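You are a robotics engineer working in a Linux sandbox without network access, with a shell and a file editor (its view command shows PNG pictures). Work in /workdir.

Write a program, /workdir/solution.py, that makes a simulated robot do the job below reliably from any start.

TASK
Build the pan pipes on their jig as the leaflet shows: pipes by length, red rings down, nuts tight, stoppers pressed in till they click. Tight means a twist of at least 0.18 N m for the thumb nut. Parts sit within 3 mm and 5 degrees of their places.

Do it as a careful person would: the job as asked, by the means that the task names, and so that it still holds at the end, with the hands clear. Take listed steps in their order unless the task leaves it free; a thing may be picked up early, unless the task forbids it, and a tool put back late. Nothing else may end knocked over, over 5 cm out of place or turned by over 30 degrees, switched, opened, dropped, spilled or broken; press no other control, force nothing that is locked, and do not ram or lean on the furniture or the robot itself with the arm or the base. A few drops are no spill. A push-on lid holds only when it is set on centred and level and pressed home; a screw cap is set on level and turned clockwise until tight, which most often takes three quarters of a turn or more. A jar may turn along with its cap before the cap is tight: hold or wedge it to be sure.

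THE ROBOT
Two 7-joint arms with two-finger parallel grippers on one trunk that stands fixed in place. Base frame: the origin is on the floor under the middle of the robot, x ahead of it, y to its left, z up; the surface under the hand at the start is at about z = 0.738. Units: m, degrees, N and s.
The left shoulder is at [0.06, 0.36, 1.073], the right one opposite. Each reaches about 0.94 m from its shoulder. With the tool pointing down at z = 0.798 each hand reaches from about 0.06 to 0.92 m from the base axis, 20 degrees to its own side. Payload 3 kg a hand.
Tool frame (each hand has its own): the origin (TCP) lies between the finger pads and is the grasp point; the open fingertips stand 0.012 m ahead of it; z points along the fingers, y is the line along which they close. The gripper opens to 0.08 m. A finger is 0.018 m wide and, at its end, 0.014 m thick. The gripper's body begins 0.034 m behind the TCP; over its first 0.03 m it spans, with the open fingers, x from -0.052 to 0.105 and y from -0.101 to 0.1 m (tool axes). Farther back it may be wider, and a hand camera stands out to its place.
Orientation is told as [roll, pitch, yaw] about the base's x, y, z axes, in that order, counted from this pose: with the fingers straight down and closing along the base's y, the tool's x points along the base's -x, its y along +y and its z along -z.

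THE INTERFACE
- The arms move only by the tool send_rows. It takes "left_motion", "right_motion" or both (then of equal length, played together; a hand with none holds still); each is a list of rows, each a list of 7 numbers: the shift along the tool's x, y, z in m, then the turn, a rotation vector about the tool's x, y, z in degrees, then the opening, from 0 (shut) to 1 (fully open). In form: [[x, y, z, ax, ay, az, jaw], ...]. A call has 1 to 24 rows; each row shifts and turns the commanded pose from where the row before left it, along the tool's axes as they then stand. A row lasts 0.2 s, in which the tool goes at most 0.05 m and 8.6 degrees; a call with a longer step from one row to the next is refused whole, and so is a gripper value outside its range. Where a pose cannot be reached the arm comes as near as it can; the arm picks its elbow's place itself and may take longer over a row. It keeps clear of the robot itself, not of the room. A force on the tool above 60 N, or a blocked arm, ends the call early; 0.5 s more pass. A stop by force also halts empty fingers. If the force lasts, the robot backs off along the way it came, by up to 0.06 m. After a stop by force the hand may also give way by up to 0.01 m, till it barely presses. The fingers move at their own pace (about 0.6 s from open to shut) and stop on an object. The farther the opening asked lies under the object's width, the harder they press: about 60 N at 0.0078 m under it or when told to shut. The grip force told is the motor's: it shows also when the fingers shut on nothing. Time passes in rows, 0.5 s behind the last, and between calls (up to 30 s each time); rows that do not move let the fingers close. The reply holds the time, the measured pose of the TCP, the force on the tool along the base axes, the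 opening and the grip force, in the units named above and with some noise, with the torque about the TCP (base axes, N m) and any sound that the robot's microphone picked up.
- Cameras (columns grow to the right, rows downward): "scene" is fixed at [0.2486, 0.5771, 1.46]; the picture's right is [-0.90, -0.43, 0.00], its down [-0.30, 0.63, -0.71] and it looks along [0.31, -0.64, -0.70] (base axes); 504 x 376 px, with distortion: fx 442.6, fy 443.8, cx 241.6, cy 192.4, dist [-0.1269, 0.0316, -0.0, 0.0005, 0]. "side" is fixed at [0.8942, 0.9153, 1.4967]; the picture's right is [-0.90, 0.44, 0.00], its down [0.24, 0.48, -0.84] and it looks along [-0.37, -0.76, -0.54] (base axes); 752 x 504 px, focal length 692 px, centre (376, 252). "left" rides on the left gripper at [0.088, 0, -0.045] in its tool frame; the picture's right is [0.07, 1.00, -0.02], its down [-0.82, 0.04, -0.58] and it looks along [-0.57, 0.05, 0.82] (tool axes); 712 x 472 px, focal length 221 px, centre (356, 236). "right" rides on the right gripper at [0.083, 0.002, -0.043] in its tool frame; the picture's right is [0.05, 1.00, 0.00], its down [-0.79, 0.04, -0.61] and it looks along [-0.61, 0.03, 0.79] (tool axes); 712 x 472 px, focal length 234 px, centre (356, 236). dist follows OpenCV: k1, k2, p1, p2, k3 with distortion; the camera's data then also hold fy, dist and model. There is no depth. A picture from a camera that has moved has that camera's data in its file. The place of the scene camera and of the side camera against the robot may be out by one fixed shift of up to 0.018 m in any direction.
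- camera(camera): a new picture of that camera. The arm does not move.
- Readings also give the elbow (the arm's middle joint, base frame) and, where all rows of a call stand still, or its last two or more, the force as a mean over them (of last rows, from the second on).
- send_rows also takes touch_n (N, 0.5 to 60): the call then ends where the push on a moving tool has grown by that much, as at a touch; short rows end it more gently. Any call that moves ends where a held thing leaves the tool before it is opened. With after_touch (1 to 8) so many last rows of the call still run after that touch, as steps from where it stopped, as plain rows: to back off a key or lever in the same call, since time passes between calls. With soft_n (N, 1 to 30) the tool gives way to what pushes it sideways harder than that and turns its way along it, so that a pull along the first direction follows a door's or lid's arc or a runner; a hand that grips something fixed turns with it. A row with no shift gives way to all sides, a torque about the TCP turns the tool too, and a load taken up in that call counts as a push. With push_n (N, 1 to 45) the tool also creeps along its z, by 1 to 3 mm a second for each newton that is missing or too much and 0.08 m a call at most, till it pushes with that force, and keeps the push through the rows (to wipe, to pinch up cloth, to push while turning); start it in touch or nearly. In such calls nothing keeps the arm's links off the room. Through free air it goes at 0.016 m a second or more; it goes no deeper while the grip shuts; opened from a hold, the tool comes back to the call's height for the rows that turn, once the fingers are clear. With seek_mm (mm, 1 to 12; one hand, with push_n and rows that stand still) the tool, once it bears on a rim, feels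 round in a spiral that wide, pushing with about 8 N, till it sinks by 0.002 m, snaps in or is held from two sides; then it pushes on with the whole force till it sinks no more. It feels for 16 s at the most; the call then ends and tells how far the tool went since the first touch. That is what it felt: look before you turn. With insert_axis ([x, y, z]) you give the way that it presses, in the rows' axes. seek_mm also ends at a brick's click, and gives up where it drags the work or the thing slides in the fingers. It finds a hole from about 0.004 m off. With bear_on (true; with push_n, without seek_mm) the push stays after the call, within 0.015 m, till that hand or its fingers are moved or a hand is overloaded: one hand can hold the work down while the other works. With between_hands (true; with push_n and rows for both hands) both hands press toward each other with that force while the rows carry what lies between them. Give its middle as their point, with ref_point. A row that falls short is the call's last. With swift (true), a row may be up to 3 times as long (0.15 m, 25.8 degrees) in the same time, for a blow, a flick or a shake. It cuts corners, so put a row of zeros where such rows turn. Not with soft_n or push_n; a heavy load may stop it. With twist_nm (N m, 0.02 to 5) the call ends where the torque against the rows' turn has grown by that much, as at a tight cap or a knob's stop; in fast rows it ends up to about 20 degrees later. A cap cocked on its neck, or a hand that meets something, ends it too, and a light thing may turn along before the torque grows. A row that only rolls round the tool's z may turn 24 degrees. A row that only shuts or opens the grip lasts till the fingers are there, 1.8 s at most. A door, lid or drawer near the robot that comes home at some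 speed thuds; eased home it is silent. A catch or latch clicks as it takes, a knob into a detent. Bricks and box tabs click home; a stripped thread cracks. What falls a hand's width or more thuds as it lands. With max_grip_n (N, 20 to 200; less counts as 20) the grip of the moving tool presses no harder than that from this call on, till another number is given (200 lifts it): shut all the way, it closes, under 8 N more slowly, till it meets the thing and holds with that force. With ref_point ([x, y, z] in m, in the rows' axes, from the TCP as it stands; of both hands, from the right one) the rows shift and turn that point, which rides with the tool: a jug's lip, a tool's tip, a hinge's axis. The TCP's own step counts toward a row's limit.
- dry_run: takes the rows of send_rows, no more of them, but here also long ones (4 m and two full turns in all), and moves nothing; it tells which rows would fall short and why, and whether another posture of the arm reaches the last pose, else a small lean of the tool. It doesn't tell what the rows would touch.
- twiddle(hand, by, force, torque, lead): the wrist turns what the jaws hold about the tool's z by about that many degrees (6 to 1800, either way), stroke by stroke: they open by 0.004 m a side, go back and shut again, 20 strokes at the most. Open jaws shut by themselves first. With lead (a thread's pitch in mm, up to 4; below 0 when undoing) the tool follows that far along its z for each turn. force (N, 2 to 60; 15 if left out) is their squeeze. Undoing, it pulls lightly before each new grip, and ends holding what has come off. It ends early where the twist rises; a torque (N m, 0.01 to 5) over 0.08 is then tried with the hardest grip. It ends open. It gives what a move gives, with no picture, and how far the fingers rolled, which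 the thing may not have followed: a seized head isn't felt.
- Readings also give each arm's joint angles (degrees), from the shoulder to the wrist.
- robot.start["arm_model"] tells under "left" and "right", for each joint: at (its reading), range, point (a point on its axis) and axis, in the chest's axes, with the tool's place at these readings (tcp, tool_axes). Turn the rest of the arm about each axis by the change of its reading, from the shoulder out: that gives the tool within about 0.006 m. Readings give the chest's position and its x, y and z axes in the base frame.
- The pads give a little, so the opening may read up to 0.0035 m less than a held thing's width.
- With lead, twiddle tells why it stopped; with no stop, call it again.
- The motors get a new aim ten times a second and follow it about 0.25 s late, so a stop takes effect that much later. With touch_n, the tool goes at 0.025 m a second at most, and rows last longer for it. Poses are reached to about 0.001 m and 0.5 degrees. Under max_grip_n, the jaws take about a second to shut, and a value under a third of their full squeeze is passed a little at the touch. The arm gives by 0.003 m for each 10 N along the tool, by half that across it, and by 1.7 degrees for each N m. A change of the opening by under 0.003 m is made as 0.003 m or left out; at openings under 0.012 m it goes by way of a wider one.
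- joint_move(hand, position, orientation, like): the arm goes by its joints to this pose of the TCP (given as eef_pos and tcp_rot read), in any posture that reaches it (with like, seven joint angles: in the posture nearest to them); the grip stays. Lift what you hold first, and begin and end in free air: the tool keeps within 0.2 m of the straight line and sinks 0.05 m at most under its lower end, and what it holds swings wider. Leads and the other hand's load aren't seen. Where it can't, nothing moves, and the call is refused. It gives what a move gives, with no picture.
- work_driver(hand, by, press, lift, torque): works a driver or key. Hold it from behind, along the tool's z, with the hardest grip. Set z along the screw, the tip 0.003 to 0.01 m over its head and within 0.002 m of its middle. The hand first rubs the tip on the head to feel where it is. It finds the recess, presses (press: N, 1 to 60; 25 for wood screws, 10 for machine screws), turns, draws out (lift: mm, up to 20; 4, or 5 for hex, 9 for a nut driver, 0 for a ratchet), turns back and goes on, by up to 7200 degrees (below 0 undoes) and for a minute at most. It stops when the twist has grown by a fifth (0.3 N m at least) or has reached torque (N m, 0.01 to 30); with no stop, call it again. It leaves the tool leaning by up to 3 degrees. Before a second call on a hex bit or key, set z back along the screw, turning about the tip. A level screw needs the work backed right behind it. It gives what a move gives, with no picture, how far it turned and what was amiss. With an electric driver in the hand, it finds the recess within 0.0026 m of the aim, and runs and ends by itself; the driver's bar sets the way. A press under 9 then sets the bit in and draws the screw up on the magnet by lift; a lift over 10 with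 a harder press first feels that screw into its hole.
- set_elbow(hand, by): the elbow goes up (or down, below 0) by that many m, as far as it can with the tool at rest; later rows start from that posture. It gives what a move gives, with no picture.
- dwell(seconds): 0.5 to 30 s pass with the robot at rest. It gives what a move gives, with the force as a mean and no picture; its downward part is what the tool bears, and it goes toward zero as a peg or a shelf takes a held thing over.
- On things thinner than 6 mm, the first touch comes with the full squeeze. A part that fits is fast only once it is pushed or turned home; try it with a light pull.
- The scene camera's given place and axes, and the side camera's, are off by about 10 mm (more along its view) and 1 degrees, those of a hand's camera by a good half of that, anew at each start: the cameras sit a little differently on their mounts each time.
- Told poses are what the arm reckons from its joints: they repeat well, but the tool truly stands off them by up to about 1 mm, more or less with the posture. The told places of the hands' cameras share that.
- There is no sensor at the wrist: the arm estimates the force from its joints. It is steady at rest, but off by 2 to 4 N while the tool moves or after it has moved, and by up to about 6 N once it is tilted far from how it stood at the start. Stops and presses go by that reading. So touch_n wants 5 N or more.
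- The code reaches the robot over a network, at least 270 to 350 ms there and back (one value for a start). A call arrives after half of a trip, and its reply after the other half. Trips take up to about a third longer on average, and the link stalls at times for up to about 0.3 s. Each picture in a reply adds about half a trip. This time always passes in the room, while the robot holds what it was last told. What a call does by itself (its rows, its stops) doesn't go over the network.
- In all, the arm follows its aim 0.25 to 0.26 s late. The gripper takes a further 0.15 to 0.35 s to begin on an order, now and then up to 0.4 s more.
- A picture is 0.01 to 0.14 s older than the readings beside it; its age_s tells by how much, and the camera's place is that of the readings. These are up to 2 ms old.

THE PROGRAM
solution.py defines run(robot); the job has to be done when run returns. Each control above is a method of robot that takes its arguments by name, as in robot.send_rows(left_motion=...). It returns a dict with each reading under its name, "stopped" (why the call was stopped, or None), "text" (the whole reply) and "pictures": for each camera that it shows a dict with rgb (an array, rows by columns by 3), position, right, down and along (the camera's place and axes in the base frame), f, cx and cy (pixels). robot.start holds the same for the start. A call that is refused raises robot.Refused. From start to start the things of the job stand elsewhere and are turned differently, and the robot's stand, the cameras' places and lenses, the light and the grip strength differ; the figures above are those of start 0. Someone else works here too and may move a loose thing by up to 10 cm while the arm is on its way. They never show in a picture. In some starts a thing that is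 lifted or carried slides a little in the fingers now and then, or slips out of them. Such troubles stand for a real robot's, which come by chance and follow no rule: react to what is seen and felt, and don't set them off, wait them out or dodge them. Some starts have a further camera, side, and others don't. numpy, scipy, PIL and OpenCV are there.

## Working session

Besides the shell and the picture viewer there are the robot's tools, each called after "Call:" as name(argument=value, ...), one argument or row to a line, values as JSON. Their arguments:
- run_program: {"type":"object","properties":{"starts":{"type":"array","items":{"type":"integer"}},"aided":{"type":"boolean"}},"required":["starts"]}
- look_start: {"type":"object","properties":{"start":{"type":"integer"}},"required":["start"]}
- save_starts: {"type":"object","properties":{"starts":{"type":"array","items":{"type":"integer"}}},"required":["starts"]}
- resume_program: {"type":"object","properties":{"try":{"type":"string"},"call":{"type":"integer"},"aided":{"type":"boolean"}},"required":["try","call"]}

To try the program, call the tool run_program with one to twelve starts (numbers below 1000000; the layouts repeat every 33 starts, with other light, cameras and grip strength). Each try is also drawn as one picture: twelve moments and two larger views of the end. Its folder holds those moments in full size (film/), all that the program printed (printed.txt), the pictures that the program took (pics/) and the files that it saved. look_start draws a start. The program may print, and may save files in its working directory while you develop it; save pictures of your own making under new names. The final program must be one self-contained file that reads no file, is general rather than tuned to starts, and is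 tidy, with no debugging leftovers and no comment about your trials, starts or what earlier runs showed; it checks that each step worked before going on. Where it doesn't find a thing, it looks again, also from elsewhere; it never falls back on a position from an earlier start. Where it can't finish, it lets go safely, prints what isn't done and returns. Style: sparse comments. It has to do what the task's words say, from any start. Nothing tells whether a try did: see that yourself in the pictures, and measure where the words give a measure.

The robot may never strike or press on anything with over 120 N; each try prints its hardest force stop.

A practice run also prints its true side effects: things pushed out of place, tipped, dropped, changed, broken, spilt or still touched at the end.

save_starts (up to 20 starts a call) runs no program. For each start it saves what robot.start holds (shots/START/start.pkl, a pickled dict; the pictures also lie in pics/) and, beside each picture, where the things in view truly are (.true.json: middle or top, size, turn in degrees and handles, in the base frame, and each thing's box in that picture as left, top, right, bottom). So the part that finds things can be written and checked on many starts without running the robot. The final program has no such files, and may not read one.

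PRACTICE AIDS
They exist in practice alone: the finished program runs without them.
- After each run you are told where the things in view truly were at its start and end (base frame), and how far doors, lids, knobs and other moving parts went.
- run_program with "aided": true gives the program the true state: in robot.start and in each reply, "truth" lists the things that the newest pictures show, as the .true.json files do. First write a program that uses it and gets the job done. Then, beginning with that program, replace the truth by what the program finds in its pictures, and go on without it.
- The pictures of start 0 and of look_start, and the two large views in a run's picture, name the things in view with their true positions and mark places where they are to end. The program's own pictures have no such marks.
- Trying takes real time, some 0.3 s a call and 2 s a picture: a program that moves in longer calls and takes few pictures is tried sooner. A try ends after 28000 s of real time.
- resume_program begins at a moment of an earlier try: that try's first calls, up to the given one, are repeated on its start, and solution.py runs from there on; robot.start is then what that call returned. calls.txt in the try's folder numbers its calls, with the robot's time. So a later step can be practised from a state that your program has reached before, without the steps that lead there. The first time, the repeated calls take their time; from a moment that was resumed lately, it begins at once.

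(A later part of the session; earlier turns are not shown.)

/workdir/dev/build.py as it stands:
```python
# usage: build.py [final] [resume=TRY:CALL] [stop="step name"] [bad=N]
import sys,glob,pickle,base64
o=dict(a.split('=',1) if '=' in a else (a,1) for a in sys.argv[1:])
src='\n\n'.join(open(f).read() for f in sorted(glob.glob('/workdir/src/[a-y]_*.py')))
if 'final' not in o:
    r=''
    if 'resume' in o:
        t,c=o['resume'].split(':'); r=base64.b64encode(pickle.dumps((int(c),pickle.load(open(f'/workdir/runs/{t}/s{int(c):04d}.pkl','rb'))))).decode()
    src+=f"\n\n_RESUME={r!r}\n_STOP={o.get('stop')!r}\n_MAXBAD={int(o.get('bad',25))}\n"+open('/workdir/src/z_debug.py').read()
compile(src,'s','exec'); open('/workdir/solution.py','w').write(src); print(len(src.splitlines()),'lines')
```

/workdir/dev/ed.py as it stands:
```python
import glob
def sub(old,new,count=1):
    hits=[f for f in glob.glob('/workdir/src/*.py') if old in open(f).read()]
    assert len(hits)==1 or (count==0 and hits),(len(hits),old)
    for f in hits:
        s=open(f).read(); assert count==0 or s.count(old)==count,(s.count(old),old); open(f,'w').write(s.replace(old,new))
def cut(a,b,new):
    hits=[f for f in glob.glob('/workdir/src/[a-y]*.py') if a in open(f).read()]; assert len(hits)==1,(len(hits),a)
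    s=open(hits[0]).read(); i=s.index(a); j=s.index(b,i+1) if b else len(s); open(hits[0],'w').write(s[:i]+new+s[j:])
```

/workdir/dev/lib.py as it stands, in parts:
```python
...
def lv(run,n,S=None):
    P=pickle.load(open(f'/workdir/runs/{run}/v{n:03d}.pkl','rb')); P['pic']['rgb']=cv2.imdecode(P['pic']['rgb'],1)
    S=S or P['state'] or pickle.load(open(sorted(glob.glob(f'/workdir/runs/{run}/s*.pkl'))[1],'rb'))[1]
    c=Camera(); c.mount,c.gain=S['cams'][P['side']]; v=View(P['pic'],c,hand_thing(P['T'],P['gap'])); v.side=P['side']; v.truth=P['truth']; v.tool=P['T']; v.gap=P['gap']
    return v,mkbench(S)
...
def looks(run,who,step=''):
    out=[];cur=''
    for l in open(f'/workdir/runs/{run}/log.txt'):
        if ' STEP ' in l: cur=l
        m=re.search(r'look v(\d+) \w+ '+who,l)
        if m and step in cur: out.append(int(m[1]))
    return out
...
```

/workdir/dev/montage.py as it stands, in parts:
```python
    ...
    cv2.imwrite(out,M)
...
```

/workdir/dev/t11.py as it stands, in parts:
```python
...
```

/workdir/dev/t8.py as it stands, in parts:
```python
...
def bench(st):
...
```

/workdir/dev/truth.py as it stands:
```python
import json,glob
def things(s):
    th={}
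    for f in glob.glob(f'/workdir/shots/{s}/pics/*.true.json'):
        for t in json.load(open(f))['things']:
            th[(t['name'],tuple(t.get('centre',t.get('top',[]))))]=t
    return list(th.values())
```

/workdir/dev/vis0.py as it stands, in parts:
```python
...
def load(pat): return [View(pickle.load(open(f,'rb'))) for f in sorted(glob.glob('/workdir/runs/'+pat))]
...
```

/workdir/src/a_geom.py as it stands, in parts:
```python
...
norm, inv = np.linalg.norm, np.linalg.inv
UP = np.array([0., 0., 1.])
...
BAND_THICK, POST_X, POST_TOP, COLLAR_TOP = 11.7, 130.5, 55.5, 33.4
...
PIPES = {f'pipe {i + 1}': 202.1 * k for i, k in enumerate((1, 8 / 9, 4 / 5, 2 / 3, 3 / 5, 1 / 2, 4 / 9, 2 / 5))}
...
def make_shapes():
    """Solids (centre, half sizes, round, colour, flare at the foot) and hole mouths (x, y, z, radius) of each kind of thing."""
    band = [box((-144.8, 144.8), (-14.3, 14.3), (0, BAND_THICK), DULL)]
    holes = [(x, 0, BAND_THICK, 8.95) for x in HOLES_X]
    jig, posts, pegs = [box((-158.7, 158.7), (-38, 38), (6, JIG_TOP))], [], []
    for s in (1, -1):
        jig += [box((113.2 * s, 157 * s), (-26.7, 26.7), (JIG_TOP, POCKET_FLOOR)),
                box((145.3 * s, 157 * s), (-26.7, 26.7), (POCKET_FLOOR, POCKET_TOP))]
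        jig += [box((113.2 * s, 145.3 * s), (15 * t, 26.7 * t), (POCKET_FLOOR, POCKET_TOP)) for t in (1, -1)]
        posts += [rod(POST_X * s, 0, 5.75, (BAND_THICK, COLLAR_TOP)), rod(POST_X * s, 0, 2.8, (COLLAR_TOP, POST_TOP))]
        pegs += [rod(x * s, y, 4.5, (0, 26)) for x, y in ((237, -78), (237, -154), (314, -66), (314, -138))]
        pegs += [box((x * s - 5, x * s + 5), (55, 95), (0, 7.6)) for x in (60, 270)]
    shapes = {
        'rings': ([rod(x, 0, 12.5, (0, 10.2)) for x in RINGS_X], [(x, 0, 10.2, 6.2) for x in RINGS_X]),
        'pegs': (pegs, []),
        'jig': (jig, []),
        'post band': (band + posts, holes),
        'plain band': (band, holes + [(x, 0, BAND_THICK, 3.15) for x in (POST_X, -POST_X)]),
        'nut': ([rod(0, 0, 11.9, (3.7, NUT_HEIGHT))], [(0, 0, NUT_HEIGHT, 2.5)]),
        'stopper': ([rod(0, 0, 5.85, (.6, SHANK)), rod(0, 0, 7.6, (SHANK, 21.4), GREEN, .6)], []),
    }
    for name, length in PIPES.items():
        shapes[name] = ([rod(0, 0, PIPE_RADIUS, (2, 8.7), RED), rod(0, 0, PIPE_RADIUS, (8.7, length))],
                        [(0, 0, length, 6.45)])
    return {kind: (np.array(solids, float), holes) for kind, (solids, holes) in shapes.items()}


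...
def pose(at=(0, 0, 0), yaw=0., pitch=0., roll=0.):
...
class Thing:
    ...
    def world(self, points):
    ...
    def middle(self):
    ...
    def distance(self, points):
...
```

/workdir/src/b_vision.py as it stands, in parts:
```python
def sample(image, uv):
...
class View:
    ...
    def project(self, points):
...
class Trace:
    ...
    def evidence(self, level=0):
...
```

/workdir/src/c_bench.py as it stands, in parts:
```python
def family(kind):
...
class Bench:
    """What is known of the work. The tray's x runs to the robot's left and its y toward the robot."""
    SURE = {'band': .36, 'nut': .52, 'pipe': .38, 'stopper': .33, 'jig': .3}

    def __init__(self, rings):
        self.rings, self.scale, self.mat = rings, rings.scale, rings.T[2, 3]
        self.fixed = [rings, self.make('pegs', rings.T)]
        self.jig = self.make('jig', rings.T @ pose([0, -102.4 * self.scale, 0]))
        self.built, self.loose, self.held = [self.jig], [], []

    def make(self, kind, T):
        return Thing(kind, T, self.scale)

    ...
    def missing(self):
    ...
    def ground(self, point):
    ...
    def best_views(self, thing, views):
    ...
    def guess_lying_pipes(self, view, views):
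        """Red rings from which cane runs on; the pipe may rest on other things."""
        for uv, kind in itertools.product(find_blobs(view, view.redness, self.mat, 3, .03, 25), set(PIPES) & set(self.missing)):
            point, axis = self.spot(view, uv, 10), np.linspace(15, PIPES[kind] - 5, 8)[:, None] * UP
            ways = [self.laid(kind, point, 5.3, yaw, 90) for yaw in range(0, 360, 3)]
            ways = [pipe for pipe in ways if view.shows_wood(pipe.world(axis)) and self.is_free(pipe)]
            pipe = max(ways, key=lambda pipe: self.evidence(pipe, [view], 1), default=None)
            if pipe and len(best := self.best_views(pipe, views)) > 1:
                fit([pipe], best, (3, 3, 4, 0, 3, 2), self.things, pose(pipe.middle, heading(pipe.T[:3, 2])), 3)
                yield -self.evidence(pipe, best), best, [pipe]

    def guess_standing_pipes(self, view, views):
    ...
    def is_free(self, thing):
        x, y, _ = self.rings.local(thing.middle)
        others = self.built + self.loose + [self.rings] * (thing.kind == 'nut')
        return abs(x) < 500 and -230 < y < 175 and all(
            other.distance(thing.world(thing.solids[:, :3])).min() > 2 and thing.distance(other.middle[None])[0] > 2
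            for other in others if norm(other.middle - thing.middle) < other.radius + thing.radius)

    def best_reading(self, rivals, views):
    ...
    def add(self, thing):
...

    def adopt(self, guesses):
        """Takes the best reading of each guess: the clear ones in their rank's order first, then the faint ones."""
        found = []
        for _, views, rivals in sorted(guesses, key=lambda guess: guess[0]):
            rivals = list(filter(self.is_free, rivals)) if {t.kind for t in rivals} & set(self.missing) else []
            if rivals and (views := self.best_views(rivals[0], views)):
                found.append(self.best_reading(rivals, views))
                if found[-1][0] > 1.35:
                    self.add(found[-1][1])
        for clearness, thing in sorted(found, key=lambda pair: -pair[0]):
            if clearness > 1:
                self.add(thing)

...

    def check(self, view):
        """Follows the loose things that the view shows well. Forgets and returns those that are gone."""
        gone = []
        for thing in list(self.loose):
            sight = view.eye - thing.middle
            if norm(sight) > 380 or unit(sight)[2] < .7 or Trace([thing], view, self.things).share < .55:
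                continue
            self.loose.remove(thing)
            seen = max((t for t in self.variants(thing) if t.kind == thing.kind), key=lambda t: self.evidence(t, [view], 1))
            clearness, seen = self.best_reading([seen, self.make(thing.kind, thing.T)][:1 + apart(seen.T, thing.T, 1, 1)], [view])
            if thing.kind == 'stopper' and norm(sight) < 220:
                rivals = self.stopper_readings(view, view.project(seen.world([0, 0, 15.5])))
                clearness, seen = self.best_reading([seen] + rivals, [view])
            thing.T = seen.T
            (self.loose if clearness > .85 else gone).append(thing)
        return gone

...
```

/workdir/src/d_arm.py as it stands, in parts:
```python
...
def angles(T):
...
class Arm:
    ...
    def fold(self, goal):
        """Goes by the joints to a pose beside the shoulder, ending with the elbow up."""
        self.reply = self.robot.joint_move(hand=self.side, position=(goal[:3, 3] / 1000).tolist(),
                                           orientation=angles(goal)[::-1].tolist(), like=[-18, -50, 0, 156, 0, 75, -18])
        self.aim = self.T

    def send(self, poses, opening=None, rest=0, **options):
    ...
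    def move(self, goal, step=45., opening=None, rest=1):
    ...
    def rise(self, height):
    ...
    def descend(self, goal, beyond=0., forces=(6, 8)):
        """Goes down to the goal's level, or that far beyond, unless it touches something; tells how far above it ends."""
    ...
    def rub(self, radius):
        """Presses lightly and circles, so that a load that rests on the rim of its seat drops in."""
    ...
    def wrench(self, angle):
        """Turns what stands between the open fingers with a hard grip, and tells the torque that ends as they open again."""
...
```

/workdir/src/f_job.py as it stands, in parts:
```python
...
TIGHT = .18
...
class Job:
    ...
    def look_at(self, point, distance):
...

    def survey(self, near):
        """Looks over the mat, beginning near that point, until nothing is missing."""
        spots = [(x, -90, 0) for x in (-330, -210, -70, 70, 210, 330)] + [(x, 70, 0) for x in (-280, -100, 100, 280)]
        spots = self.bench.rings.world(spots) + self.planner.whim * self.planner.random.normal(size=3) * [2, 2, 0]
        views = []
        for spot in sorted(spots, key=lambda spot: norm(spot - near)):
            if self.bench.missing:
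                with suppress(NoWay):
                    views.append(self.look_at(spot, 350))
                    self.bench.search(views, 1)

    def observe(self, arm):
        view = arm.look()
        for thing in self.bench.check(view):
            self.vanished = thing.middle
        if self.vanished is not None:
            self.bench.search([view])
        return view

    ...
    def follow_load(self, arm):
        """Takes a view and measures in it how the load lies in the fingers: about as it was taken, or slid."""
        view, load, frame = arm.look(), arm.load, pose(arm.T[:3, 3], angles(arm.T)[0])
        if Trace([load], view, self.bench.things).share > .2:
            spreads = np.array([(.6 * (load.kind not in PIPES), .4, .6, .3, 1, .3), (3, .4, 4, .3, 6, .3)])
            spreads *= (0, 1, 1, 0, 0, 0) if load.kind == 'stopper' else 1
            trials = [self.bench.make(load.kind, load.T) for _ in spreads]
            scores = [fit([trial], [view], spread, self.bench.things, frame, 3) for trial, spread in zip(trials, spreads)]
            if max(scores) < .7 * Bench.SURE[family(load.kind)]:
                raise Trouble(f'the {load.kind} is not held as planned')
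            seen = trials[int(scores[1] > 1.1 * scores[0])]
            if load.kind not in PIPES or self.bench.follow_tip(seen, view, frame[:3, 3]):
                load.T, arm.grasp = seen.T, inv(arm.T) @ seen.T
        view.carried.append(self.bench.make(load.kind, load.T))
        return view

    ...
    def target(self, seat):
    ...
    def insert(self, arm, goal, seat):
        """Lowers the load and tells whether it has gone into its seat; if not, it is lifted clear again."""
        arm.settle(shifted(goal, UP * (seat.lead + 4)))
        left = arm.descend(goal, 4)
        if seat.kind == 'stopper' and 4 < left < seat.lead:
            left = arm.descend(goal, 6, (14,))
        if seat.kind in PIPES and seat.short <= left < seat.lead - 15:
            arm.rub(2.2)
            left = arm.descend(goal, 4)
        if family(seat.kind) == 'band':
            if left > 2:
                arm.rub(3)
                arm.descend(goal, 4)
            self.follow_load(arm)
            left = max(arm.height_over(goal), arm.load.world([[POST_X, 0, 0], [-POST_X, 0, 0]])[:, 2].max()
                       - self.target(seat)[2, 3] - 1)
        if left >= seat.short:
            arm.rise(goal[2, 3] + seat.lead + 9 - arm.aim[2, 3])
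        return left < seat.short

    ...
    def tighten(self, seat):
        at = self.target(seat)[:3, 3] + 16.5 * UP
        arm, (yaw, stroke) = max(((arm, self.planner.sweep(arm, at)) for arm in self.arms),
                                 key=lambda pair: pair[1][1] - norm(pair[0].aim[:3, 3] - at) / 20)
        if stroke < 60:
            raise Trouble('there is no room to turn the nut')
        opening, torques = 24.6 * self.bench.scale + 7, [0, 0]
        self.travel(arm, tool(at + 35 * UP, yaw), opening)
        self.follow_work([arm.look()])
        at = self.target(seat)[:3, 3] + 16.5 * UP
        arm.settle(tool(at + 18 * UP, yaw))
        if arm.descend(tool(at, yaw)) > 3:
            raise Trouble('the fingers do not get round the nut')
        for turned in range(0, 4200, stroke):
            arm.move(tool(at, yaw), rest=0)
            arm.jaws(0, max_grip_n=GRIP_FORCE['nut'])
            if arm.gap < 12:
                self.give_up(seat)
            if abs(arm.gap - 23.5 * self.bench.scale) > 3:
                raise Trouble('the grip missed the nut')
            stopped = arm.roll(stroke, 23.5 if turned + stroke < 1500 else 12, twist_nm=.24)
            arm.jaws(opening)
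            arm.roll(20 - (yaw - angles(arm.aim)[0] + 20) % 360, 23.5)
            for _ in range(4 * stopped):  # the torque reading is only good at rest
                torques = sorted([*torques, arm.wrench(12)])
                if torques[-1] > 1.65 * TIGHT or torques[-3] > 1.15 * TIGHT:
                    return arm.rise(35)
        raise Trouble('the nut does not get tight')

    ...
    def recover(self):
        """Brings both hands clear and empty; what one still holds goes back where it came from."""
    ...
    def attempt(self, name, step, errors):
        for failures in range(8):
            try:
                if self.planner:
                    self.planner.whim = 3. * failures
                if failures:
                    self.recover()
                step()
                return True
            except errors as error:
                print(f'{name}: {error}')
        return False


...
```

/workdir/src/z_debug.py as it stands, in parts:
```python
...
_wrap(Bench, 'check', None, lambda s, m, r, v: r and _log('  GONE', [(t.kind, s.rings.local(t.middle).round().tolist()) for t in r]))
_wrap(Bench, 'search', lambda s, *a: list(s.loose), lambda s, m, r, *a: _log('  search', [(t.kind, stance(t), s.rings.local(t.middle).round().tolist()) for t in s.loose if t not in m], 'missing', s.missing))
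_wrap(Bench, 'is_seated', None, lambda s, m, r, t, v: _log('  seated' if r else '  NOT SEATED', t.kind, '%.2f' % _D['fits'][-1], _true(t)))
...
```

View /workdir/dev/m.png

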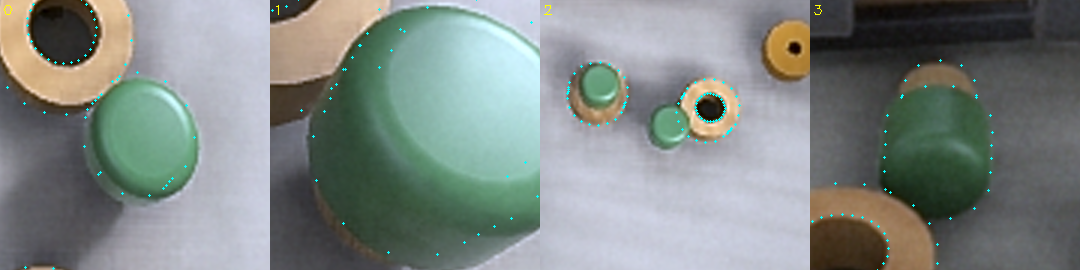

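```bash
cd /workdir/dev; cat > e3.py <<'E'
from ed import *
sub("((237, -78), (237, -154), (314, -66), (314, -138))","((240, -79), (240, -156), (317.5, -67), (317.5, -140))")
sub("for x in (60, 270)]","for x in (60.5, 273)]")
sub("other.distance(thing.world(thing.solids[:, :3])).min() > 2 and thing.distance(other.middle[None])[0] > 2",
    "min(*other.distance(thing.world(thing.solids[:, :3])), *thing.distance(other.middle[None])) > margin")
sub('''(thing.kind == 'nut')
        return abs(x)''','''(thing.kind == 'nut')
        margin = 6.5 if thing.kind in PIPES else 2
        return abs(x)''')
sub("if norm(sight) > 380 or unit","if not 100 < norm(sight) < 380 or unit")
sub('''                yield -self.evidence(pipe, best), best, [pipe]
''','''                ring, *cane = sample(view.redness, view.project(pipe.world([5.3 * UP, *axis]) + 7 * UP))
                if ring > 3 * np.median(cane) and all(end[2] > self.ground(end) + 2 for end in pipe.world(axis[[0, -1]])):
                    yield -self.evidence(pipe, best), best, [pipe]
''')
cut("    def adopt(self","    def check(self",'''    def adopt(self, guesses, least):
        """Takes the best reading of each guess: the clear ones in their rank's order first, then the faint ones."""
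        found = []
        for _, views, rivals in sorted(guesses, key=lambda guess: guess[0]):
            rivals = list(filter(self.is_free, rivals)) if {t.kind for t in rivals} & set(self.missing) else []
            if rivals and (views := self.best_views(rivals[0], views)):
                found.append(self.best_reading(rivals, views))
                if found[-1][0] > self.CLEAR:
                    self.add(found[-1][1])
        for clearness, thing in sorted(found, key=lambda pair: -pair[0]):
            if clearness > least:
                self.add(thing)

    def search(self, views, hasty=False):
        """Looks for what is missing in the views; if hasty, only for what the last one shows clearly."""
        for name, guess in (('pipe', self.guess_standing_pipes), ('band', self.guess_bands), ('stopper', self.guess_stoppers),
                            ('nut', self.guess_nuts), ('pipe', self.guess_lying_pipes)):
            if name in map(family, self.missing):
                self.adopt((place for view in views[-hasty:] for place in guess(view, views)), self.CLEAR if hasty else 1)

''')
sub("'stopper': .33, 'jig': .3}\n","'stopper': .33, 'jig': .3}\n    CLEAR = 1.35\n")
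cut("    def survey(self","    def observe(self",'''    def overviews(self, near):
        spots = [(x, -90, 0) for x in (-330, -210, -70, 70, 210, 330)] + [(x, 70, 0) for x in (-280, -100, 100, 280)]
        spots = self.bench.rings.world(spots) + self.planner.whim * self.planner.random.normal(size=3) * [2, 2, 0]
        for spot in sorted(spots, key=lambda spot: norm(spot - near)):
            with suppress(NoWay):
                yield self.look_at(spot, 350)

    def survey(self, near):
        """Looks over the mat, beginning near that point, until nothing is missing."""
        views, source = [], self.overviews(near)
        while self.bench.missing and (view := next(source, None)):
            views.append(view)
            self.bench.search(views, hasty=True)
        self.bench.search(views)

    def survey_anew(self):
        views = list(self.overviews(self.bench.rings.world([-400, 0, 0])))
        known, self.bench.loose = self.bench.loose, []
        self.bench.search(views)
        for thing in known:
            self.bench.add(thing)

''')
sub("            self.bench.search([view])","            self.bench.search([view], hasty=True)")
sub('''                if failures:
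                    self.recover()
''','''                if failures:
                    self.recover()
                if self.planner and failures in (2, 5):
                    self.survey_anew()
''')
sub('''            spreads = np.array([(.6 * (load.kind not in PIPES), .4, .6, .3, 1, .3), (3, .4, 4, .3, 6, .3)])
            spreads *= (0, 1, 1, 0, 0, 0) if load.kind == 'stopper' else 1
''','''            free = {'stopper': (0, 1, 1, 0, 0, 0), 'pipe': (0, 1, 1, 1, 1, 0)}.get(family(load.kind), 1)
            spreads = np.multiply([(.6, .4, .6, .3, 1, .3), (3, .4, 4, .3, 6, .3)], free)
''')
sub('''        if seat.kind in PIPES and seat.short <= left < seat.lead - 15:
            arm.rub(2.2)
            left = arm.descend(goal, 4)
''','''        hole = pose(self.target(seat)[:3, 3] + UP * (seat.lead - BAND_THICK / 2), angles(goal)[0])
        for pitch, roll in (2.2, 0), (-4.4, 0), (2.2, 1.6), (0, -3.2):
            if seat.kind in PIPES and seat.short <= left < seat.lead - 15:  # it stands on the lower band
                arm.rise(3.5)
                arm.move(hole @ pose(pitch=pitch, roll=roll) @ inv(hole) @ arm.aim, 2)
                left = arm.descend(goal, 4)
''')
sub("lambda s, *a: list(s.loose), lambda s, m, r, *a:","lambda s, *a, **k: list(s.loose), lambda s, m, r, *a, **k:")
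E
python3 e3.py; cat > t32.py <<'E'
from lib import *
run='014_start10'; ns=looks(run,'look_at')[1:11]; V=[]; b=lv(run,ns[0])[1]
for n in ns:
    V.append(lv(run,n)[0]); t=time.time(); b.search(V,True); print(n,b.missing,'%.1fs'%(time.time()-t))
    if not b.missing: break
run='018_start5'; V=[lv(run,n)[0] for n in (45,46,47)]; b=lv(run,45)[1]; b.search(V); print(b.missing)
E
export OMP_NUM_THREADS=1; python3 t32.py;  (python3 t11.py 018_start{0,3,10,17,2,5} 014_start{1,14} > o1.txt & python3 t11.py 1 3 4 7 8 14 17 18 33 36 43 67 > o2.txt; wait); cat o1.txt o2.txt | cut -c1-110; for s in 0 2; do grep -h -B1 -A1 MISSED ../runs/018_start$s/log.txt | sed -E 's/F \[.*//; s/(MISSED \[[^]]*\] \[[^]]*\]).*/\1/' | cut -c1-140 | head -8; done
```

```text
111 ['pipe 6'] 0.6s
112 [] 0.6s
['pipe 8']
018_start0 missing [] {'band': 1, 'pipe': 1, 'nut': 1, 'stopper': 1} 23s
018_start3 missing [] {'band': 1, 'pipe': 2, 'nut': 1, 'stopper': 2} 22s
018_start10 missing [] {'band': 2, 'pipe': 1, 'nut': 1, 'stopper': 1} 23s
018_start17 missing [] {'band': 3, 'pipe': 1, 'nut': 1, 'stopper': 1} 22s
018_start2 missing [] {'band': 2, 'pipe': 2, 'nut': 1, 'stopper': 1} 24s
018_start5 missing [] {'band': 1, 'pipe': 3, 'nut': 1, 'stopper': 2} 25s
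014_start1 missing [] {'band': 4, 'pipe': 2, 'nut': 1, 'stopper': 2} 22s
014_start14 missing [] {'band': 3, 'pipe': 2, 'nut': 2, 'stopper': 2} 24s
1 missing [] {'band': 3, 'pipe': 2, 'nut': 1, 'stopper': 1} 16s
3 missing [] {'band': 1, 'pipe': 2, 'nut': 1, 'stopper': 1} 14s
4 missing [] {'band': 2, 'pipe': 2, 'nut': 1, 'stopper': 2} 17s
7 missing [] {'band': 1, 'pipe': 2, 'nut': 1, 'stopper': 1} 16s
8 missing [] {'band': 1, 'pipe': 1, 'nut': 1, 'stopper': 1} 16s
14 missing [] {'band': 2, 'pipe': 2, 'nut': 2, 'stopper': 1} 15s
17 missing [] {'band': 1, 'pipe': 2, 'nut': 2, 'stopper': 4} 15s
18 missing [] {'band': 1, 'pipe': 2, 'nut': 1, 'stopper': 2} 16s
33 missing [] {'band': 2, 'pipe': 2, 'nut': 3, 'stopper': 3} 18s
36 missing [] {'band': 4, 'pipe': 3, 'nut': 2, 'stopper': 3} 13s
43 missing [] {'band': 1, 'pipe': 1, 'nut': 1, 'stopper': 2} 18s
67 missing [] {'band': 1, 'pipe': 1, 'nut': 1, 'stopper': 2} 18s
 747.4 #386    . r 4  [610.    7.6 968.4] [82.8, -17.8, -0.1] 
 747.4 #386   MISSED [608.2 8.8 970.6 | 82.9 -18.2 -0.1] [610.0 7.6 968.4 | 82.8 -17.8 -0.1]
 748.5 #387    . r 1  [608.4   8.8 970. ] [82.9, -18.5, -0.3] 
--
 945.0 #491    . l 23  [ 468.1  172.3 1106.1] [0.4, 0.1, -0.6] 
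 945.0 #491   MISSED [470.0 170.0 1108.5 | 0.0 0.0 0.0] [468.1 172.3 1106.1 | 0.4 0.1 -0.6]
 947.1 #492    . l 0 {'hand': 'left', 'position': [0.335, 0.45, 1.1084994959769092], 'orientation': [0.0, 0.0, 0.0], 'like': [-18, -50, 0, 1
--
 116.9 #44    . r 10  [434.1 117.3 872.7] [88.7, -0.2, 0.1] 
 116.9 #44   MISSED [437.9 116.4 871.7 | 88.4 -0.1 0.0] [434.1 117.3 872.7 | 88.7 -0.2 0.1]
 116.9 #45   look v017 right observe
--
 652.2 #349    . r 8  [ 608.4 -306.6  962. ] [135.4, 0.0, 0.0] 
 652.2 #349   MISSED [605.1 -306.2 961.8 | 135.0 0.0 0.0] [608.4 -306.6 962.0 | 135.4 0.0 0.0]
 652.2 #350   look v044 right observe
--
```

```bash
cd /workdir/dev; python3 - <<'E'
import re,glob
for f in sorted(glob.glob('/workdir/runs/01[48]*/log.txt')):
    o=[];flag=False
    for l in open(f):
        if 'STEP' in l and ('left nut' in l or 'the pipe 1' in l): flag=True
        if flag and 'work moved' in l:
            o.append(re.search(r'\[.*?\]',l)[0].split()[-1].strip(']') or '0'); flag=False
    big=[l for l in open(f) if 'work moved' in l and max(abs(float(x)) for x in re.findall(r'-?\d+\.\d*',re.search(r'\[.*?\]',l)[0]))>2.5]
    print(f.split('/')[3],o,len(big),end='; ')
E
./lf 018_start3 196 214 150 | grep -E "twist|wrench" | cut -c1-150 | tail -5
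```

```text
#198 . r 18 {'twist_nm': 0.24} [ 599.9 -232.6 846.7] [-45.3, 0.2, -0.4] F [-2.8, 0.4, 2.0] gap 24.0 26.4 
#203 . r 18 {'twist_nm': 0.24} [ 599.7 -232.5 846.8] [-45.5, 0.1, -0.5] F [-4.4, 1.0, 1.8] gap 24.3 27.0 
#208 . r 18 {'twist_nm': 0.24} [ 599.9 -232.6 847. ] [39.5, 0.3, 0.2] F [-1.8, -2.0, 1.8] gap 22.9 25.8 STOP the torque 
#213 wrench 0.36
```

```bash
cd /workdir/dev; python3 - <<'E'
from ed import *
sub('''like=[-18, -50, 0, 156, 0, 75, -18])
        self.aim = self.T
''','''like=[-18, -50, 0, 156, 0, 75, -18])
        self.aim = self.T if self.reply['stopped'] else goal
''')
sub("arm.wrench(12)","arm.wrench(8)")
sub("torques[-1] > 1.65 * TIGHT","torques[-1] > 1.5 * TIGHT")
E
python3 build.py bad=12
```

```text
1675 lines
```

Call:
run_program(
  starts=[4,6,7,8,9,11,13,15],
)

```text
start 4: the program ran to its end; ended at 1871 s after 963 calls; force stops 0; side effects: none; picture: runs/019_start4/film.png
truly, at the start (base frame, m): post band middle [0.477, 0.215, 0.786], turned -79.0 degrees; plain band middle [0.568, -0.153, 0.763], turned 105.0 degrees; cane pipe middle [0.803, -0.162, 0.852], turned -156.0 degrees; cane pipe middle [0.684, 0.337, 0.841], turned -119.0 degrees; cane pipe middle [0.736, -0.186, 0.832], turned 4.0 degrees; cane pipe middle [0.809, -0.205, 0.818], turned 150.0 degrees; cane pipe middle [0.612, 0.373, 0.811], turned -170.0 degrees; cane pipe middle [0.66, 0.423, 0.801], turned -107.0 degrees; cane pipe middle [0.627, 0.335, 0.795], turned -81.0 degrees; cane pipe middle [0.772, -0.237, 0.79], turned 139.0 degrees; thumb nut middle [0.544, 0.298, 0.756], turned -141.0 degrees; thumb nut middle [0.641, -0.207, 0.756], turned 143.0 degrees; pipe stopper middle [0.542, 0.212, 0.758], turned -62.0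 degrees; pipe stopper middle [0.554, 0.195, 0.758], turned -86.0 degrees; pipe stopper middle [0.61, 0.148, 0.758], turned 177.0 degrees; pipe stopper middle [0.575, 0.053, 0.758], turned 118.0 degrees
truly, at the end (base frame, m): post band middle [0.71, 0.082, 0.811], turned -76.0 degrees; plain band middle [0.71, 0.081, 0.822], turned 104.0 degrees; cane pipe middle [0.69, 0.161, 0.874], turned -126.0 degrees; cane pipe middle [0.695, 0.138, 0.863], turned -30.0 degrees; cane pipe middle [0.701, 0.116, 0.853], turned 104.0 degrees; cane pipe middle [0.707, 0.092, 0.84], turned -166.0 degrees; cane pipe middle [0.713, 0.07, 0.833], turned -97.0 degrees; cane pipe middle [0.718, 0.047, 0.822], turned -92.0 degrees; cane pipe middle [0.724, 0.024, 0.817], turned -63.0 degrees; cane pipe middle [0.731, 0.002, 0.812], turned -112.0 degrees; thumb nut middle [0.742, -0.048, 0.834], turned 65.0 degrees; thumb nut middle [0.677, 0.212, 0.834], turned 11.0 degrees; pipe stopper middle [0.731, 0.002, 0.855], turned -68.0 degrees; pipe stopper middle [0.724, 0.024, 0.864], turned -85.0 degrees; pipe stopper middle [0.719, 0.047, 0.876], turned -77.0 degrees; pipe stopper middle [0.713, 0.07, 0.896], turned -83.0 degrees
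fit the stopper of pipe 4: the stopper slipped out of the fingers
The pan pipes are built.

start 6: the program ran to its end; ended at 1323 s after 657 calls; force stops 0; side effects: none; picture: runs/019_start6/film.png
truly, at the start (base frame, m): post band middle [0.54, 0.062, 0.771], turned 83.0 degrees; plain band middle [0.54, -0.262, 0.75], turned 75.0 degrees; cane pipe middle [0.791, 0.16, 0.838], turned 144.0 degrees; cane pipe middle [0.744, -0.4, 0.827], turned 177.0 degrees; cane pipe middle [0.701, 0.196, 0.819], turned -3.0 degrees; cane pipe middle [0.772, -0.347, 0.805], turned -135.0 degrees; cane pipe middle [0.706, -0.327, 0.799], turned 113.0 degrees; cane pipe middle [0.76, 0.237, 0.789], turned 110.0 degrees; cane pipe middle [0.702, -0.389, 0.784], turned 161.0 degrees; cane pipe middle [0.721, 0.151, 0.779], turned -19.0 degrees; thumb nut middle [0.65, 0.179, 0.746], turned 30.0 degrees; thumb nut middle [0.613, -0.387, 0.746], turned -58.0 degrees; pipe stopper middle [0.674, 0.126, 0.748], turned -14.0 degrees; pipe stopper middle [0.613, 0.097, 0.748], turned 31.0 degrees; pipe stopper middle [0.662, -0.019, 0.748], turned -102.0 degrees; pipe stopper middle [0.64, -0.088, 0.751], turned 90.0 degrees
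truly, at the end (base frame, m): post band middle [0.73, -0.094, 0.799], turned 89.0 degrees; plain band middle [0.73, -0.093, 0.809], turned 89.0 degrees; cane pipe middle [0.731, -0.015, 0.859], turned 143.0 degrees; cane pipe middle [0.731, -0.037, 0.848], turned -91.0 degrees; cane pipe middle [0.73, -0.059, 0.839], turned -3.0 degrees; cane pipe middle [0.73, -0.082, 0.826], turned -26.0 degrees; cane pipe middle [0.73, -0.105, 0.82], turned 112.0 degrees; cane pipe middle [0.698, -0.128, 0.81], turned -151.0 degrees; cane pipe middle [0.702, -0.389, 0.784], turned 161.0 degrees; cane pipe middle [0.721, 0.151, 0.779], turned -19.0 degrees; thumb nut middle [0.731, 0.034, 0.821], turned -29.0 degrees; thumb nut middle [0.729, -0.221, 0.821], turned -74.0 degrees; pipe stopper middle [0.674, 0.126, 0.748], turned -14.0 degrees; pipe stopper middle [0.613, 0.097, 0.748], turned 31.0 degrees; pipe stopper middle [0.662, -0.019, 0.748], turned -102.0 degrees; pipe stopper middle [0.64, -0.088, 0.751], turned 90.0 degrees
fit the post band: the post band slipped out of the fingers
fit the pipe 4: the pipe 4 slipped out of the fingers
fit the pipe 6: the pipe 6 slipped out of the fingers
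fit the pipe 6: no pipe 6 is within reach
fit the pipe 6: no pipe 6 is within reach
fit the pipe 6: no pipe 6 is within reach
fit the pipe 6: no pipe 6 is within reach
fit the pipe 6: no pipe 6 is within reach
fit the pipe 6: no pipe 6 is within reach
fit the pipe 6: no pipe 6 is within reach
Not done: fit the pipe 6; fit the pipe 7; fit the pipe 8; fit the stopper of pipe 1; fit the stopper of pipe 2; fit the stopper of pipe 3; fit the stopper of pipe 4; fit the stopper of pipe 5; fit the stopper of pipe 6; fit the stopper of pipe 7; fit the stopper of pipe 8

start 7: the program ran to its end; ended at 983 s after 474 calls; force stops 0; side effects: none; picture: runs/019_start7/film.png
truly, at the start (base frame, m): post band middle [0.423, 0.158, 0.78], turned -102.0 degrees; plain band middle [0.412, -0.174, 0.761], turned -90.0 degrees; cane pipe middle [0.635, 0.243, 0.848], turned -23.0 degrees; cane pipe middle [0.61, -0.317, 0.837], turned 24.0 degrees; cane pipe middle [0.562, 0.324, 0.828], turned 63.0 degrees; cane pipe middle [0.547, -0.243, 0.815], turned 98.0 degrees; cane pipe middle [0.615, 0.334, 0.808], turned 141.0 degrees; cane pipe middle [0.628, -0.243, 0.798], turned 79.0 degrees; cane pipe middle [0.557, 0.243, 0.792], turned -67.0 degrees; cane pipe middle [0.534, -0.303, 0.788], turned 0.0 degrees; thumb nut middle [0.511, 0.244, 0.754], turned -14.0 degrees; thumb nut middle [0.482, -0.265, 0.754], turned 36.0 degrees; pipe stopper middle [0.473, 0.179, 0.756], turned -114.0 degrees; pipe stopper middle [0.502, 0.098, 0.759], turned 134.0 degrees; pipe stopper middle [0.489, 0.066, 0.759], turned -117.0 degrees; pipe stopper middle [0.488, 0.018, 0.759], turned 37.0 degrees
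truly, at the end (base frame, m): post band middle [0.503, -0.05, 0.762], turned -89.0 degrees; plain band middle [0.412, -0.174, 0.761], turned -90.0 degrees; cane pipe middle [0.635, 0.243, 0.848], turned -23.0 degrees; cane pipe middle [0.61, -0.317, 0.837], turned 24.0 degrees; cane pipe middle [0.562, 0.324, 0.828], turned 63.0 degrees; cane pipe middle [0.547, -0.243, 0.815], turned 98.0 degrees; cane pipe middle [0.615, 0.334, 0.808], turned 141.0 degrees; cane pipe middle [0.628, -0.243, 0.798], turned 79.0 degrees; cane pipe middle [0.557, 0.243, 0.792], turned -67.0 degrees; cane pipe middle [0.534, -0.303, 0.788], turned 0.0 degrees; thumb nut middle [0.511, 0.244, 0.754], turned -14.0 degrees; thumb nut middle [0.482, -0.265, 0.754], turned 36.0 degrees; pipe stopper middle [0.473, 0.179, 0.756], turned -114.0 degrees; pipe stopper middle [0.502, 0.098, 0.759], turned 134.0 degrees; pipe stopper middle [0.489, 0.066, 0.759], turned -117.0 degrees; pipe stopper middle [0.488, 0.018, 0.759], turned 37.0 degrees
fit the post band: the post band slipped out of the fingers
fit the post band: no post band is within reach
fit the post band: no post band is within reach
fit the post band: no post band is within reach
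fit the post band: no post band is within reach
fit the post band: no post band is within reach
fit the post band: no post band is within reach
fit the post band: no post band is within reach
Not done: fit the post band; fit the plain band; fit the right nut; fit the left nut; fit the pipe 1; fit the pipe 2; fit the pipe 3; fit the pipe 4; fit the pipe 5; fit the pipe 6; fit the pipe 7; fit the pipe 8; fit the stopper of pipe 1; fit the stopper of pipe 2; fit the stopper of pipe 3; fit the stopper of pipe 4; fit the stopper of pipe 5; fit the stopper of pipe 6; fit the stopper of pipe 7; fit the stopper of pipe 8

start 8: the program ran to its end; ended at 1713 s after 886 calls; force stops 0; side effects: none; picture: runs/019_start8/film.png
truly, at the start (base frame, m): post band middle [0.439, 0.058, 0.776], turned -95.0 degrees; plain band middle [0.407, -0.29, 0.753], turned -95.0 degrees; cane pipe middle [0.662, 0.1, 0.843], turned 56.0 degrees; cane pipe middle [0.647, -0.453, 0.832], turned -96.0 degrees; cane pipe middle [0.652, 0.197, 0.822], turned 95.0 degrees; cane pipe middle [0.564, -0.439, 0.808], turned -28.0 degrees; cane pipe middle [0.612, -0.395, 0.801], turned 65.0 degrees; cane pipe middle [0.604, 0.118, 0.791], turned -144.0 degrees; cane pipe middle [0.586, 0.209, 0.785], turned -115.0 degrees; cane pipe middle [0.541, -0.38, 0.781], turned 47.0 degrees; thumb nut middle [0.553, 0.065, 0.745], turned -62.0 degrees; thumb nut middle [0.522, -0.409, 0.745], turned -29.0 degrees; pipe stopper middle [0.516, 0.051, 0.751], turned 23.0 degrees; pipe stopper middle [0.537, -0.013, 0.747], turned 157.0 degrees; pipe stopper middle [0.497, -0.029, 0.747], turned 104.0 degrees; pipe stopper middle [0.507, -0.077, 0.75], turned -14.0 degrees
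truly, at the end (base frame, m): post band middle [0.607, -0.132, 0.801], turned -95.0 degrees; plain band middle [0.607, -0.131, 0.812], turned -95.0 degrees; cane pipe middle [0.614, -0.048, 0.865], turned 50.0 degrees; cane pipe middle [0.612, -0.071, 0.854], turned -41.0 degrees; cane pipe middle [0.61, -0.095, 0.844], turned 121.0 degrees; cane pipe middle [0.608, -0.119, 0.83], turned -21.0 degrees; cane pipe middle [0.606, -0.143, 0.823], turned 59.0 degrees; cane pipe middle [0.604, -0.167, 0.813], turned -149.0 degrees; cane pipe middle [0.602, -0.191, 0.807], turned -105.0 degrees; cane pipe middle [0.6, -0.215, 0.802], turned -154.0 degrees; thumb nut middle [0.596, -0.267, 0.825], turned 61.0 degrees; thumb nut middle [0.619, 0.003, 0.825], turned 10.0 degrees; pipe stopper middle [0.614, -0.048, 0.972], turned 16.0 degrees; pipe stopper middle [0.606, -0.143, 0.888], turned -105.0 degrees; pipe stopper middle [0.6, -0.215, 0.846], turned -104.0 degrees; pipe stopper middle [0.604, -0.167, 0.867], turned 41.0 degrees
The pan pipes are built.

start 9: the program ran to its end; ended at 2083 s after 1003 calls; force stops 0; side effects: none; picture: runs/019_start9/film.png
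truly, at the start (base frame, m): post band middle [0.481, 0.152, 0.791], turned -94.0 degrees; plain band middle [0.451, -0.181, 0.769], turned 88.0 degrees; cane pipe middle [0.683, -0.293, 0.857], turned -8.0 degrees; cane pipe middle [0.592, -0.331, 0.846], turned 10.0 degrees; cane pipe middle [0.588, -0.282, 0.837], turned -79.0 degrees; cane pipe middle [0.724, 0.232, 0.823], turned 26.0 degrees; cane pipe middle [0.694, 0.27, 0.816], turned -159.0 degrees; cane pipe middle [0.646, -0.351, 0.806], turned 83.0 degrees; cane pipe middle [0.614, 0.308, 0.8], turned -105.0 degrees; cane pipe middle [0.627, 0.225, 0.796], turned -87.0 degrees; thumb nut middle [0.526, 0.224, 0.761], turned -21.0 degrees; thumb nut middle [0.401, -0.225, 0.751], turned 159.0 degrees; pipe stopper middle [0.602, 0.176, 0.764], turned 123.0 degrees; pipe stopper middle [0.505, 0.132, 0.764], turned -44.0 degrees; pipe stopper middle [0.516, 0.029, 0.764], turned 82.0 degrees; pipe stopper middle [0.576, -0.004, 0.764], turned -147.0 degrees
truly, at the end (base frame, m): post band middle [0.648, -0.027, 0.816], turned -94.0 degrees; plain band middle [0.648, -0.027, 0.827], turned 86.0 degrees; cane pipe middle [0.653, 0.053, 0.878], turned 106.0 degrees; cane pipe middle [0.652, 0.03, 0.867], turned -23.0 degrees; cane pipe middle [0.65, 0.007, 0.858], turned -78.0 degrees; cane pipe middle [0.649, -0.016, 0.844], turned 122.0 degrees; cane pipe middle [0.647, -0.04, 0.838], turned -77.0 degrees; cane pipe middle [0.646, -0.062, 0.827], turned 168.0 degrees; cane pipe middle [0.644, -0.085, 0.822], turned -42.0 degrees; cane pipe middle [0.643, -0.108, 0.817], turned -22.0 degrees; thumb nut middle [0.639, -0.159, 0.839], turned 26.0 degrees; thumb nut middle [0.657, 0.104, 0.839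], turned 6.0 degrees; pipe stopper middle [0.652, 0.03, 0.959], turned -85.0 degrees; pipe stopper middle [0.646, -0.062, 0.88], turned -68.0 degrees; pipe stopper middle [0.653, 0.053, 0.982], turned -86.0 degrees; pipe stopper middle [0.649, -0.016, 0.914], turned -85.0 degrees
fit the stopper of pipe 6: the fingers were stopped on the way to the stopper
fit the stopper of pipe 6: the stopper slipped out of the fingers
The pan pipes are built.

start 11: the program ran to its end; ended at 1294 s after 631 calls; force stops 0; side effects: none; picture: runs/019_start11/film.png
truly, at the start (base frame, m): post band middle [0.489, 0.079, 0.786], turned 82.0 degrees; plain band middle [0.505, -0.265, 0.765], turned 105.0 degrees; cane pipe middle [0.735, -0.288, 0.855], turned 159.0 degrees; cane pipe middle [0.71, 0.195, 0.844], turned 117.0 degrees; cane pipe middle [0.742, -0.388, 0.835], turned -21.0 degrees; cane pipe middle [0.647, 0.251, 0.821], turned -179.0 degrees; cane pipe middle [0.594, 0.261, 0.814], turned 105.0 degrees; cane pipe middle [0.61, 0.167, 0.804], turned -148.0 degrees; cane pipe middle [0.666, -0.394, 0.799], turned -79.0 degrees; cane pipe middle [0.662, -0.313, 0.794], turned 79.0 degrees; thumb nut middle [0.559, 0.215, 0.76], turned 40.0 degrees; thumb nut middle [0.575, -0.373, 0.76], turned 145.0 degrees; pipe stopper middle [0.59, 0.075, 0.762], turned 31.0 degrees; pipe stopper middle [0.559, 0.046, 0.765], turned 102.0 degrees; pipe stopper middle [0.522, -0.021, 0.762], turned -86.0 degrees; pipe stopper middle [0.6, -0.061, 0.762], turned 123.0 degrees
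truly, at the end (base frame, m): post band middle [0.675, -0.062, 0.814], turned 96.0 degrees; plain band middle [0.675, -0.062, 0.825], turned 96.0 degrees; cane pipe middle [0.666, 0.019, 0.876], turned -180.0 degrees; cane pipe middle [0.668, -0.004, 0.865], turned -176.0 degrees; cane pipe middle [0.671, -0.028, 0.856], turned 75.0 degrees; cane pipe middle [0.674, -0.05, 0.842], turned -127.0 degrees; cane pipe middle [0.676, -0.074, 0.836], turned 140.0 degrees; cane pipe middle [0.679, -0.097, 0.826], turned -143.0 degrees; cane pipe middle [0.682, -0.119, 0.82], turned -73.0 degrees; cane pipe middle [0.618, -0.148, 0.762], turned 165.0 degrees; thumb nut middle [0.661, 0.068, 0.837], turned -3.0 degrees; thumb nut middle [0.69, -0.192, 0.837], turned -66.0 degrees; pipe stopper middle [0.59, 0.075, 0.762], turned 31.0 degrees; pipe stopper middle [0.559, 0.046, 0.765], turned 102.0 degrees; pipe stopper middle [0.522, -0.021, 0.762], turned -86.0 degrees; pipe stopper middle [0.6, -0.061, 0.762], turned 123.0 degrees
fit the pipe 8: the pipe 8 slipped out of the fingers
fit the pipe 8: no pipe 8 is within reach
fit the pipe 8: no pipe 8 is within reach
fit the pipe 8: no pipe 8 is within reach
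fit the pipe 8: no pipe 8 is within reach
fit the pipe 8: no pipe 8 is within reach
fit the pipe 8: no pipe 8 is within reach
fit the pipe 8: no pipe 8 is within reach
Not done: fit the pipe 8; fit the stopper of pipe 1; fit the stopper of pipe 2; fit the stopper of pipe 3; fit the stopper of pipe 4; fit the stopper of pipe 5; fit the stopper of pipe 6; fit the stopper of pipe 7; fit the stopper of pipe 8

start 13: the program ran to its end; ended at 1673 s after 887 calls; force stops 0; side effects: none; picture: runs/019_start13/film.png
truly, at the start (base frame, m): post band middle [0.557, -0.025, 0.783], turned 80.0 degrees; plain band middle [0.489, -0.357, 0.757], turned 74.0 degrees; cane pipe middle [0.741, -0.482, 0.851], turned 89.0 degrees; cane pipe middle [0.796, 0.088, 0.839], turned -83.0 degrees; cane pipe middle [0.71, 0.064, 0.83], turned 29.0 degrees; cane pipe middle [0.723, -0.527, 0.816], turned -16.0 degrees; cane pipe middle [0.796, 0.05, 0.809], turned 33.0 degrees; cane pipe middle [0.724, 0.143, 0.798], turned 91.0 degrees; cane pipe middle [0.647, -0.517, 0.793], turned 118.0 degrees; cane pipe middle [0.657, -0.452, 0.788], turned 12.0 degrees; thumb nut middle [0.624, 0.116, 0.753], turned -170.0 degrees; thumb nut middle [0.603, -0.44, 0.753], turned 39.0 degrees; pipe stopper middle [0.639, 0.008, 0.755], turned 3.0 degrees; pipe stopper middle [0.589, -0.074, 0.755], turned 160.0 degrees; pipe stopper middle [0.511, -0.086, 0.755], turned 169.0 degrees; pipe stopper middle [0.613, -0.169, 0.758], turned 36.0 degrees
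truly, at the end (base frame, m): post band middle [0.717, -0.206, 0.809], turned 82.0 degrees; plain band middle [0.717, -0.206, 0.82], turned 82.0 degrees; cane pipe middle [0.729, -0.123, 0.873], turned -143.0 degrees; cane pipe middle [0.726, -0.147, 0.861], turned -3.0 degrees; cane pipe middle [0.722, -0.171, 0.852], turned 37.0 degrees; cane pipe middle [0.719, -0.195, 0.838], turned 8.0 degrees; cane pipe middle [0.715, -0.218, 0.831], turned 100.0 degrees; cane pipe middle [0.712, -0.242, 0.82], turned 129.0 degrees; cane pipe middle [0.709, -0.266, 0.815], turned 119.0 degrees; cane pipe middle [0.705, -0.289, 0.81], turned 22.0 degrees; thumb nut middle [0.698, -0.34, 0.832], turned 164.0 degrees; thumb nut middle [0.736, -0.072, 0.832], turned 98.0 degrees; pipe stopper middle [0.709, -0.266, 0.863], turned -103.0 degrees; pipe stopper middle [0.719, -0.195, 0.909], turned -108.0 degrees; pipe stopper middle [0.712, -0.242, 0.874], turned -55.0 degrees; pipe stopper middle [0.726, -0.147, 0.956], turned 103.0 degrees
The pan pipes are built.

start 15: the program ran to its end; ended at 2464 s after 1270 calls; force stops 0; side effects: none; picture: runs/019_start15/film.png
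truly, at the start (base frame, m): post band middle [0.541, 0.211, 0.775], turned 93.0 degrees; plain band middle [0.582, -0.122, 0.753], turned 107.0 degrees; cane pipe middle [0.796, -0.162, 0.838], turned -46.0 degrees; cane pipe middle [0.74, 0.309, 0.827], turned 5.0 degrees; cane pipe middle [0.748, -0.174, 0.819], turned 28.0 degrees; cane pipe middle [0.675, 0.3, 0.806], turned -106.0 degrees; cane pipe middle [0.756, -0.261, 0.799], turned -46.0 degrees; cane pipe middle [0.72, 0.388, 0.789], turned 116.0 degrees; cane pipe middle [0.836, -0.23, 0.784], turned 136.0 degrees; cane pipe middle [0.664, 0.376, 0.779], turned -117.0 degrees; thumb nut middle [0.631, 0.282, 0.746], turned 46.0 degrees; thumb nut middle [0.695, -0.198, 0.746], turned -86.0 degrees; pipe stopper middle [0.617, 0.188, 0.751], turned -75.0 degrees; pipe stopper middle [0.587, 0.19, 0.748], turned 157.0 degrees; pipe stopper middle [0.601, 0.121, 0.748], turned -142.0 degrees; pipe stopper middle [0.617, 0.076, 0.751], turned -12.0 degrees
truly, at the end (base frame, m): post band middle [0.74, 0.061, 0.799], turned 98.0 degrees; plain band middle [0.739, 0.06, 0.809], turned 98.0 degrees; cane pipe middle [0.729, 0.138, 0.859], turned -9.0 degrees; cane pipe middle [0.732, 0.116, 0.848], turned 68.0 degrees; cane pipe middle [0.735, 0.094, 0.839], turned -88.0 degrees; cane pipe middle [0.738, 0.071, 0.826], turned -63.0 degrees; cane pipe middle [0.741, 0.049, 0.82], turned -24.0 degrees; cane pipe middle [0.744, 0.027, 0.81], turned -166.0 degrees; cane pipe middle [0.747, 0.005, 0.804], turned -128.0 degrees; cane pipe middle [0.75, -0.017, 0.8], turned -10.0 degrees; thumb nut middle [0.722, 0.187, 0.821], turned 86.0 degrees; thumb nut middle [0.757, -0.065, 0.821], turned -121.0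 degrees; pipe stopper middle [0.735, 0.094, 0.919], turned 54.0 degrees; pipe stopper middle [0.744, 0.027, 0.86], turned -105.0 degrees; pipe stopper middle [0.741, 0.049, 0.88], turned -73.0 degrees; pipe stopper middle [0.729, 0.138, 0.958], turned -6.0 degrees
The pan pipes are built.
```

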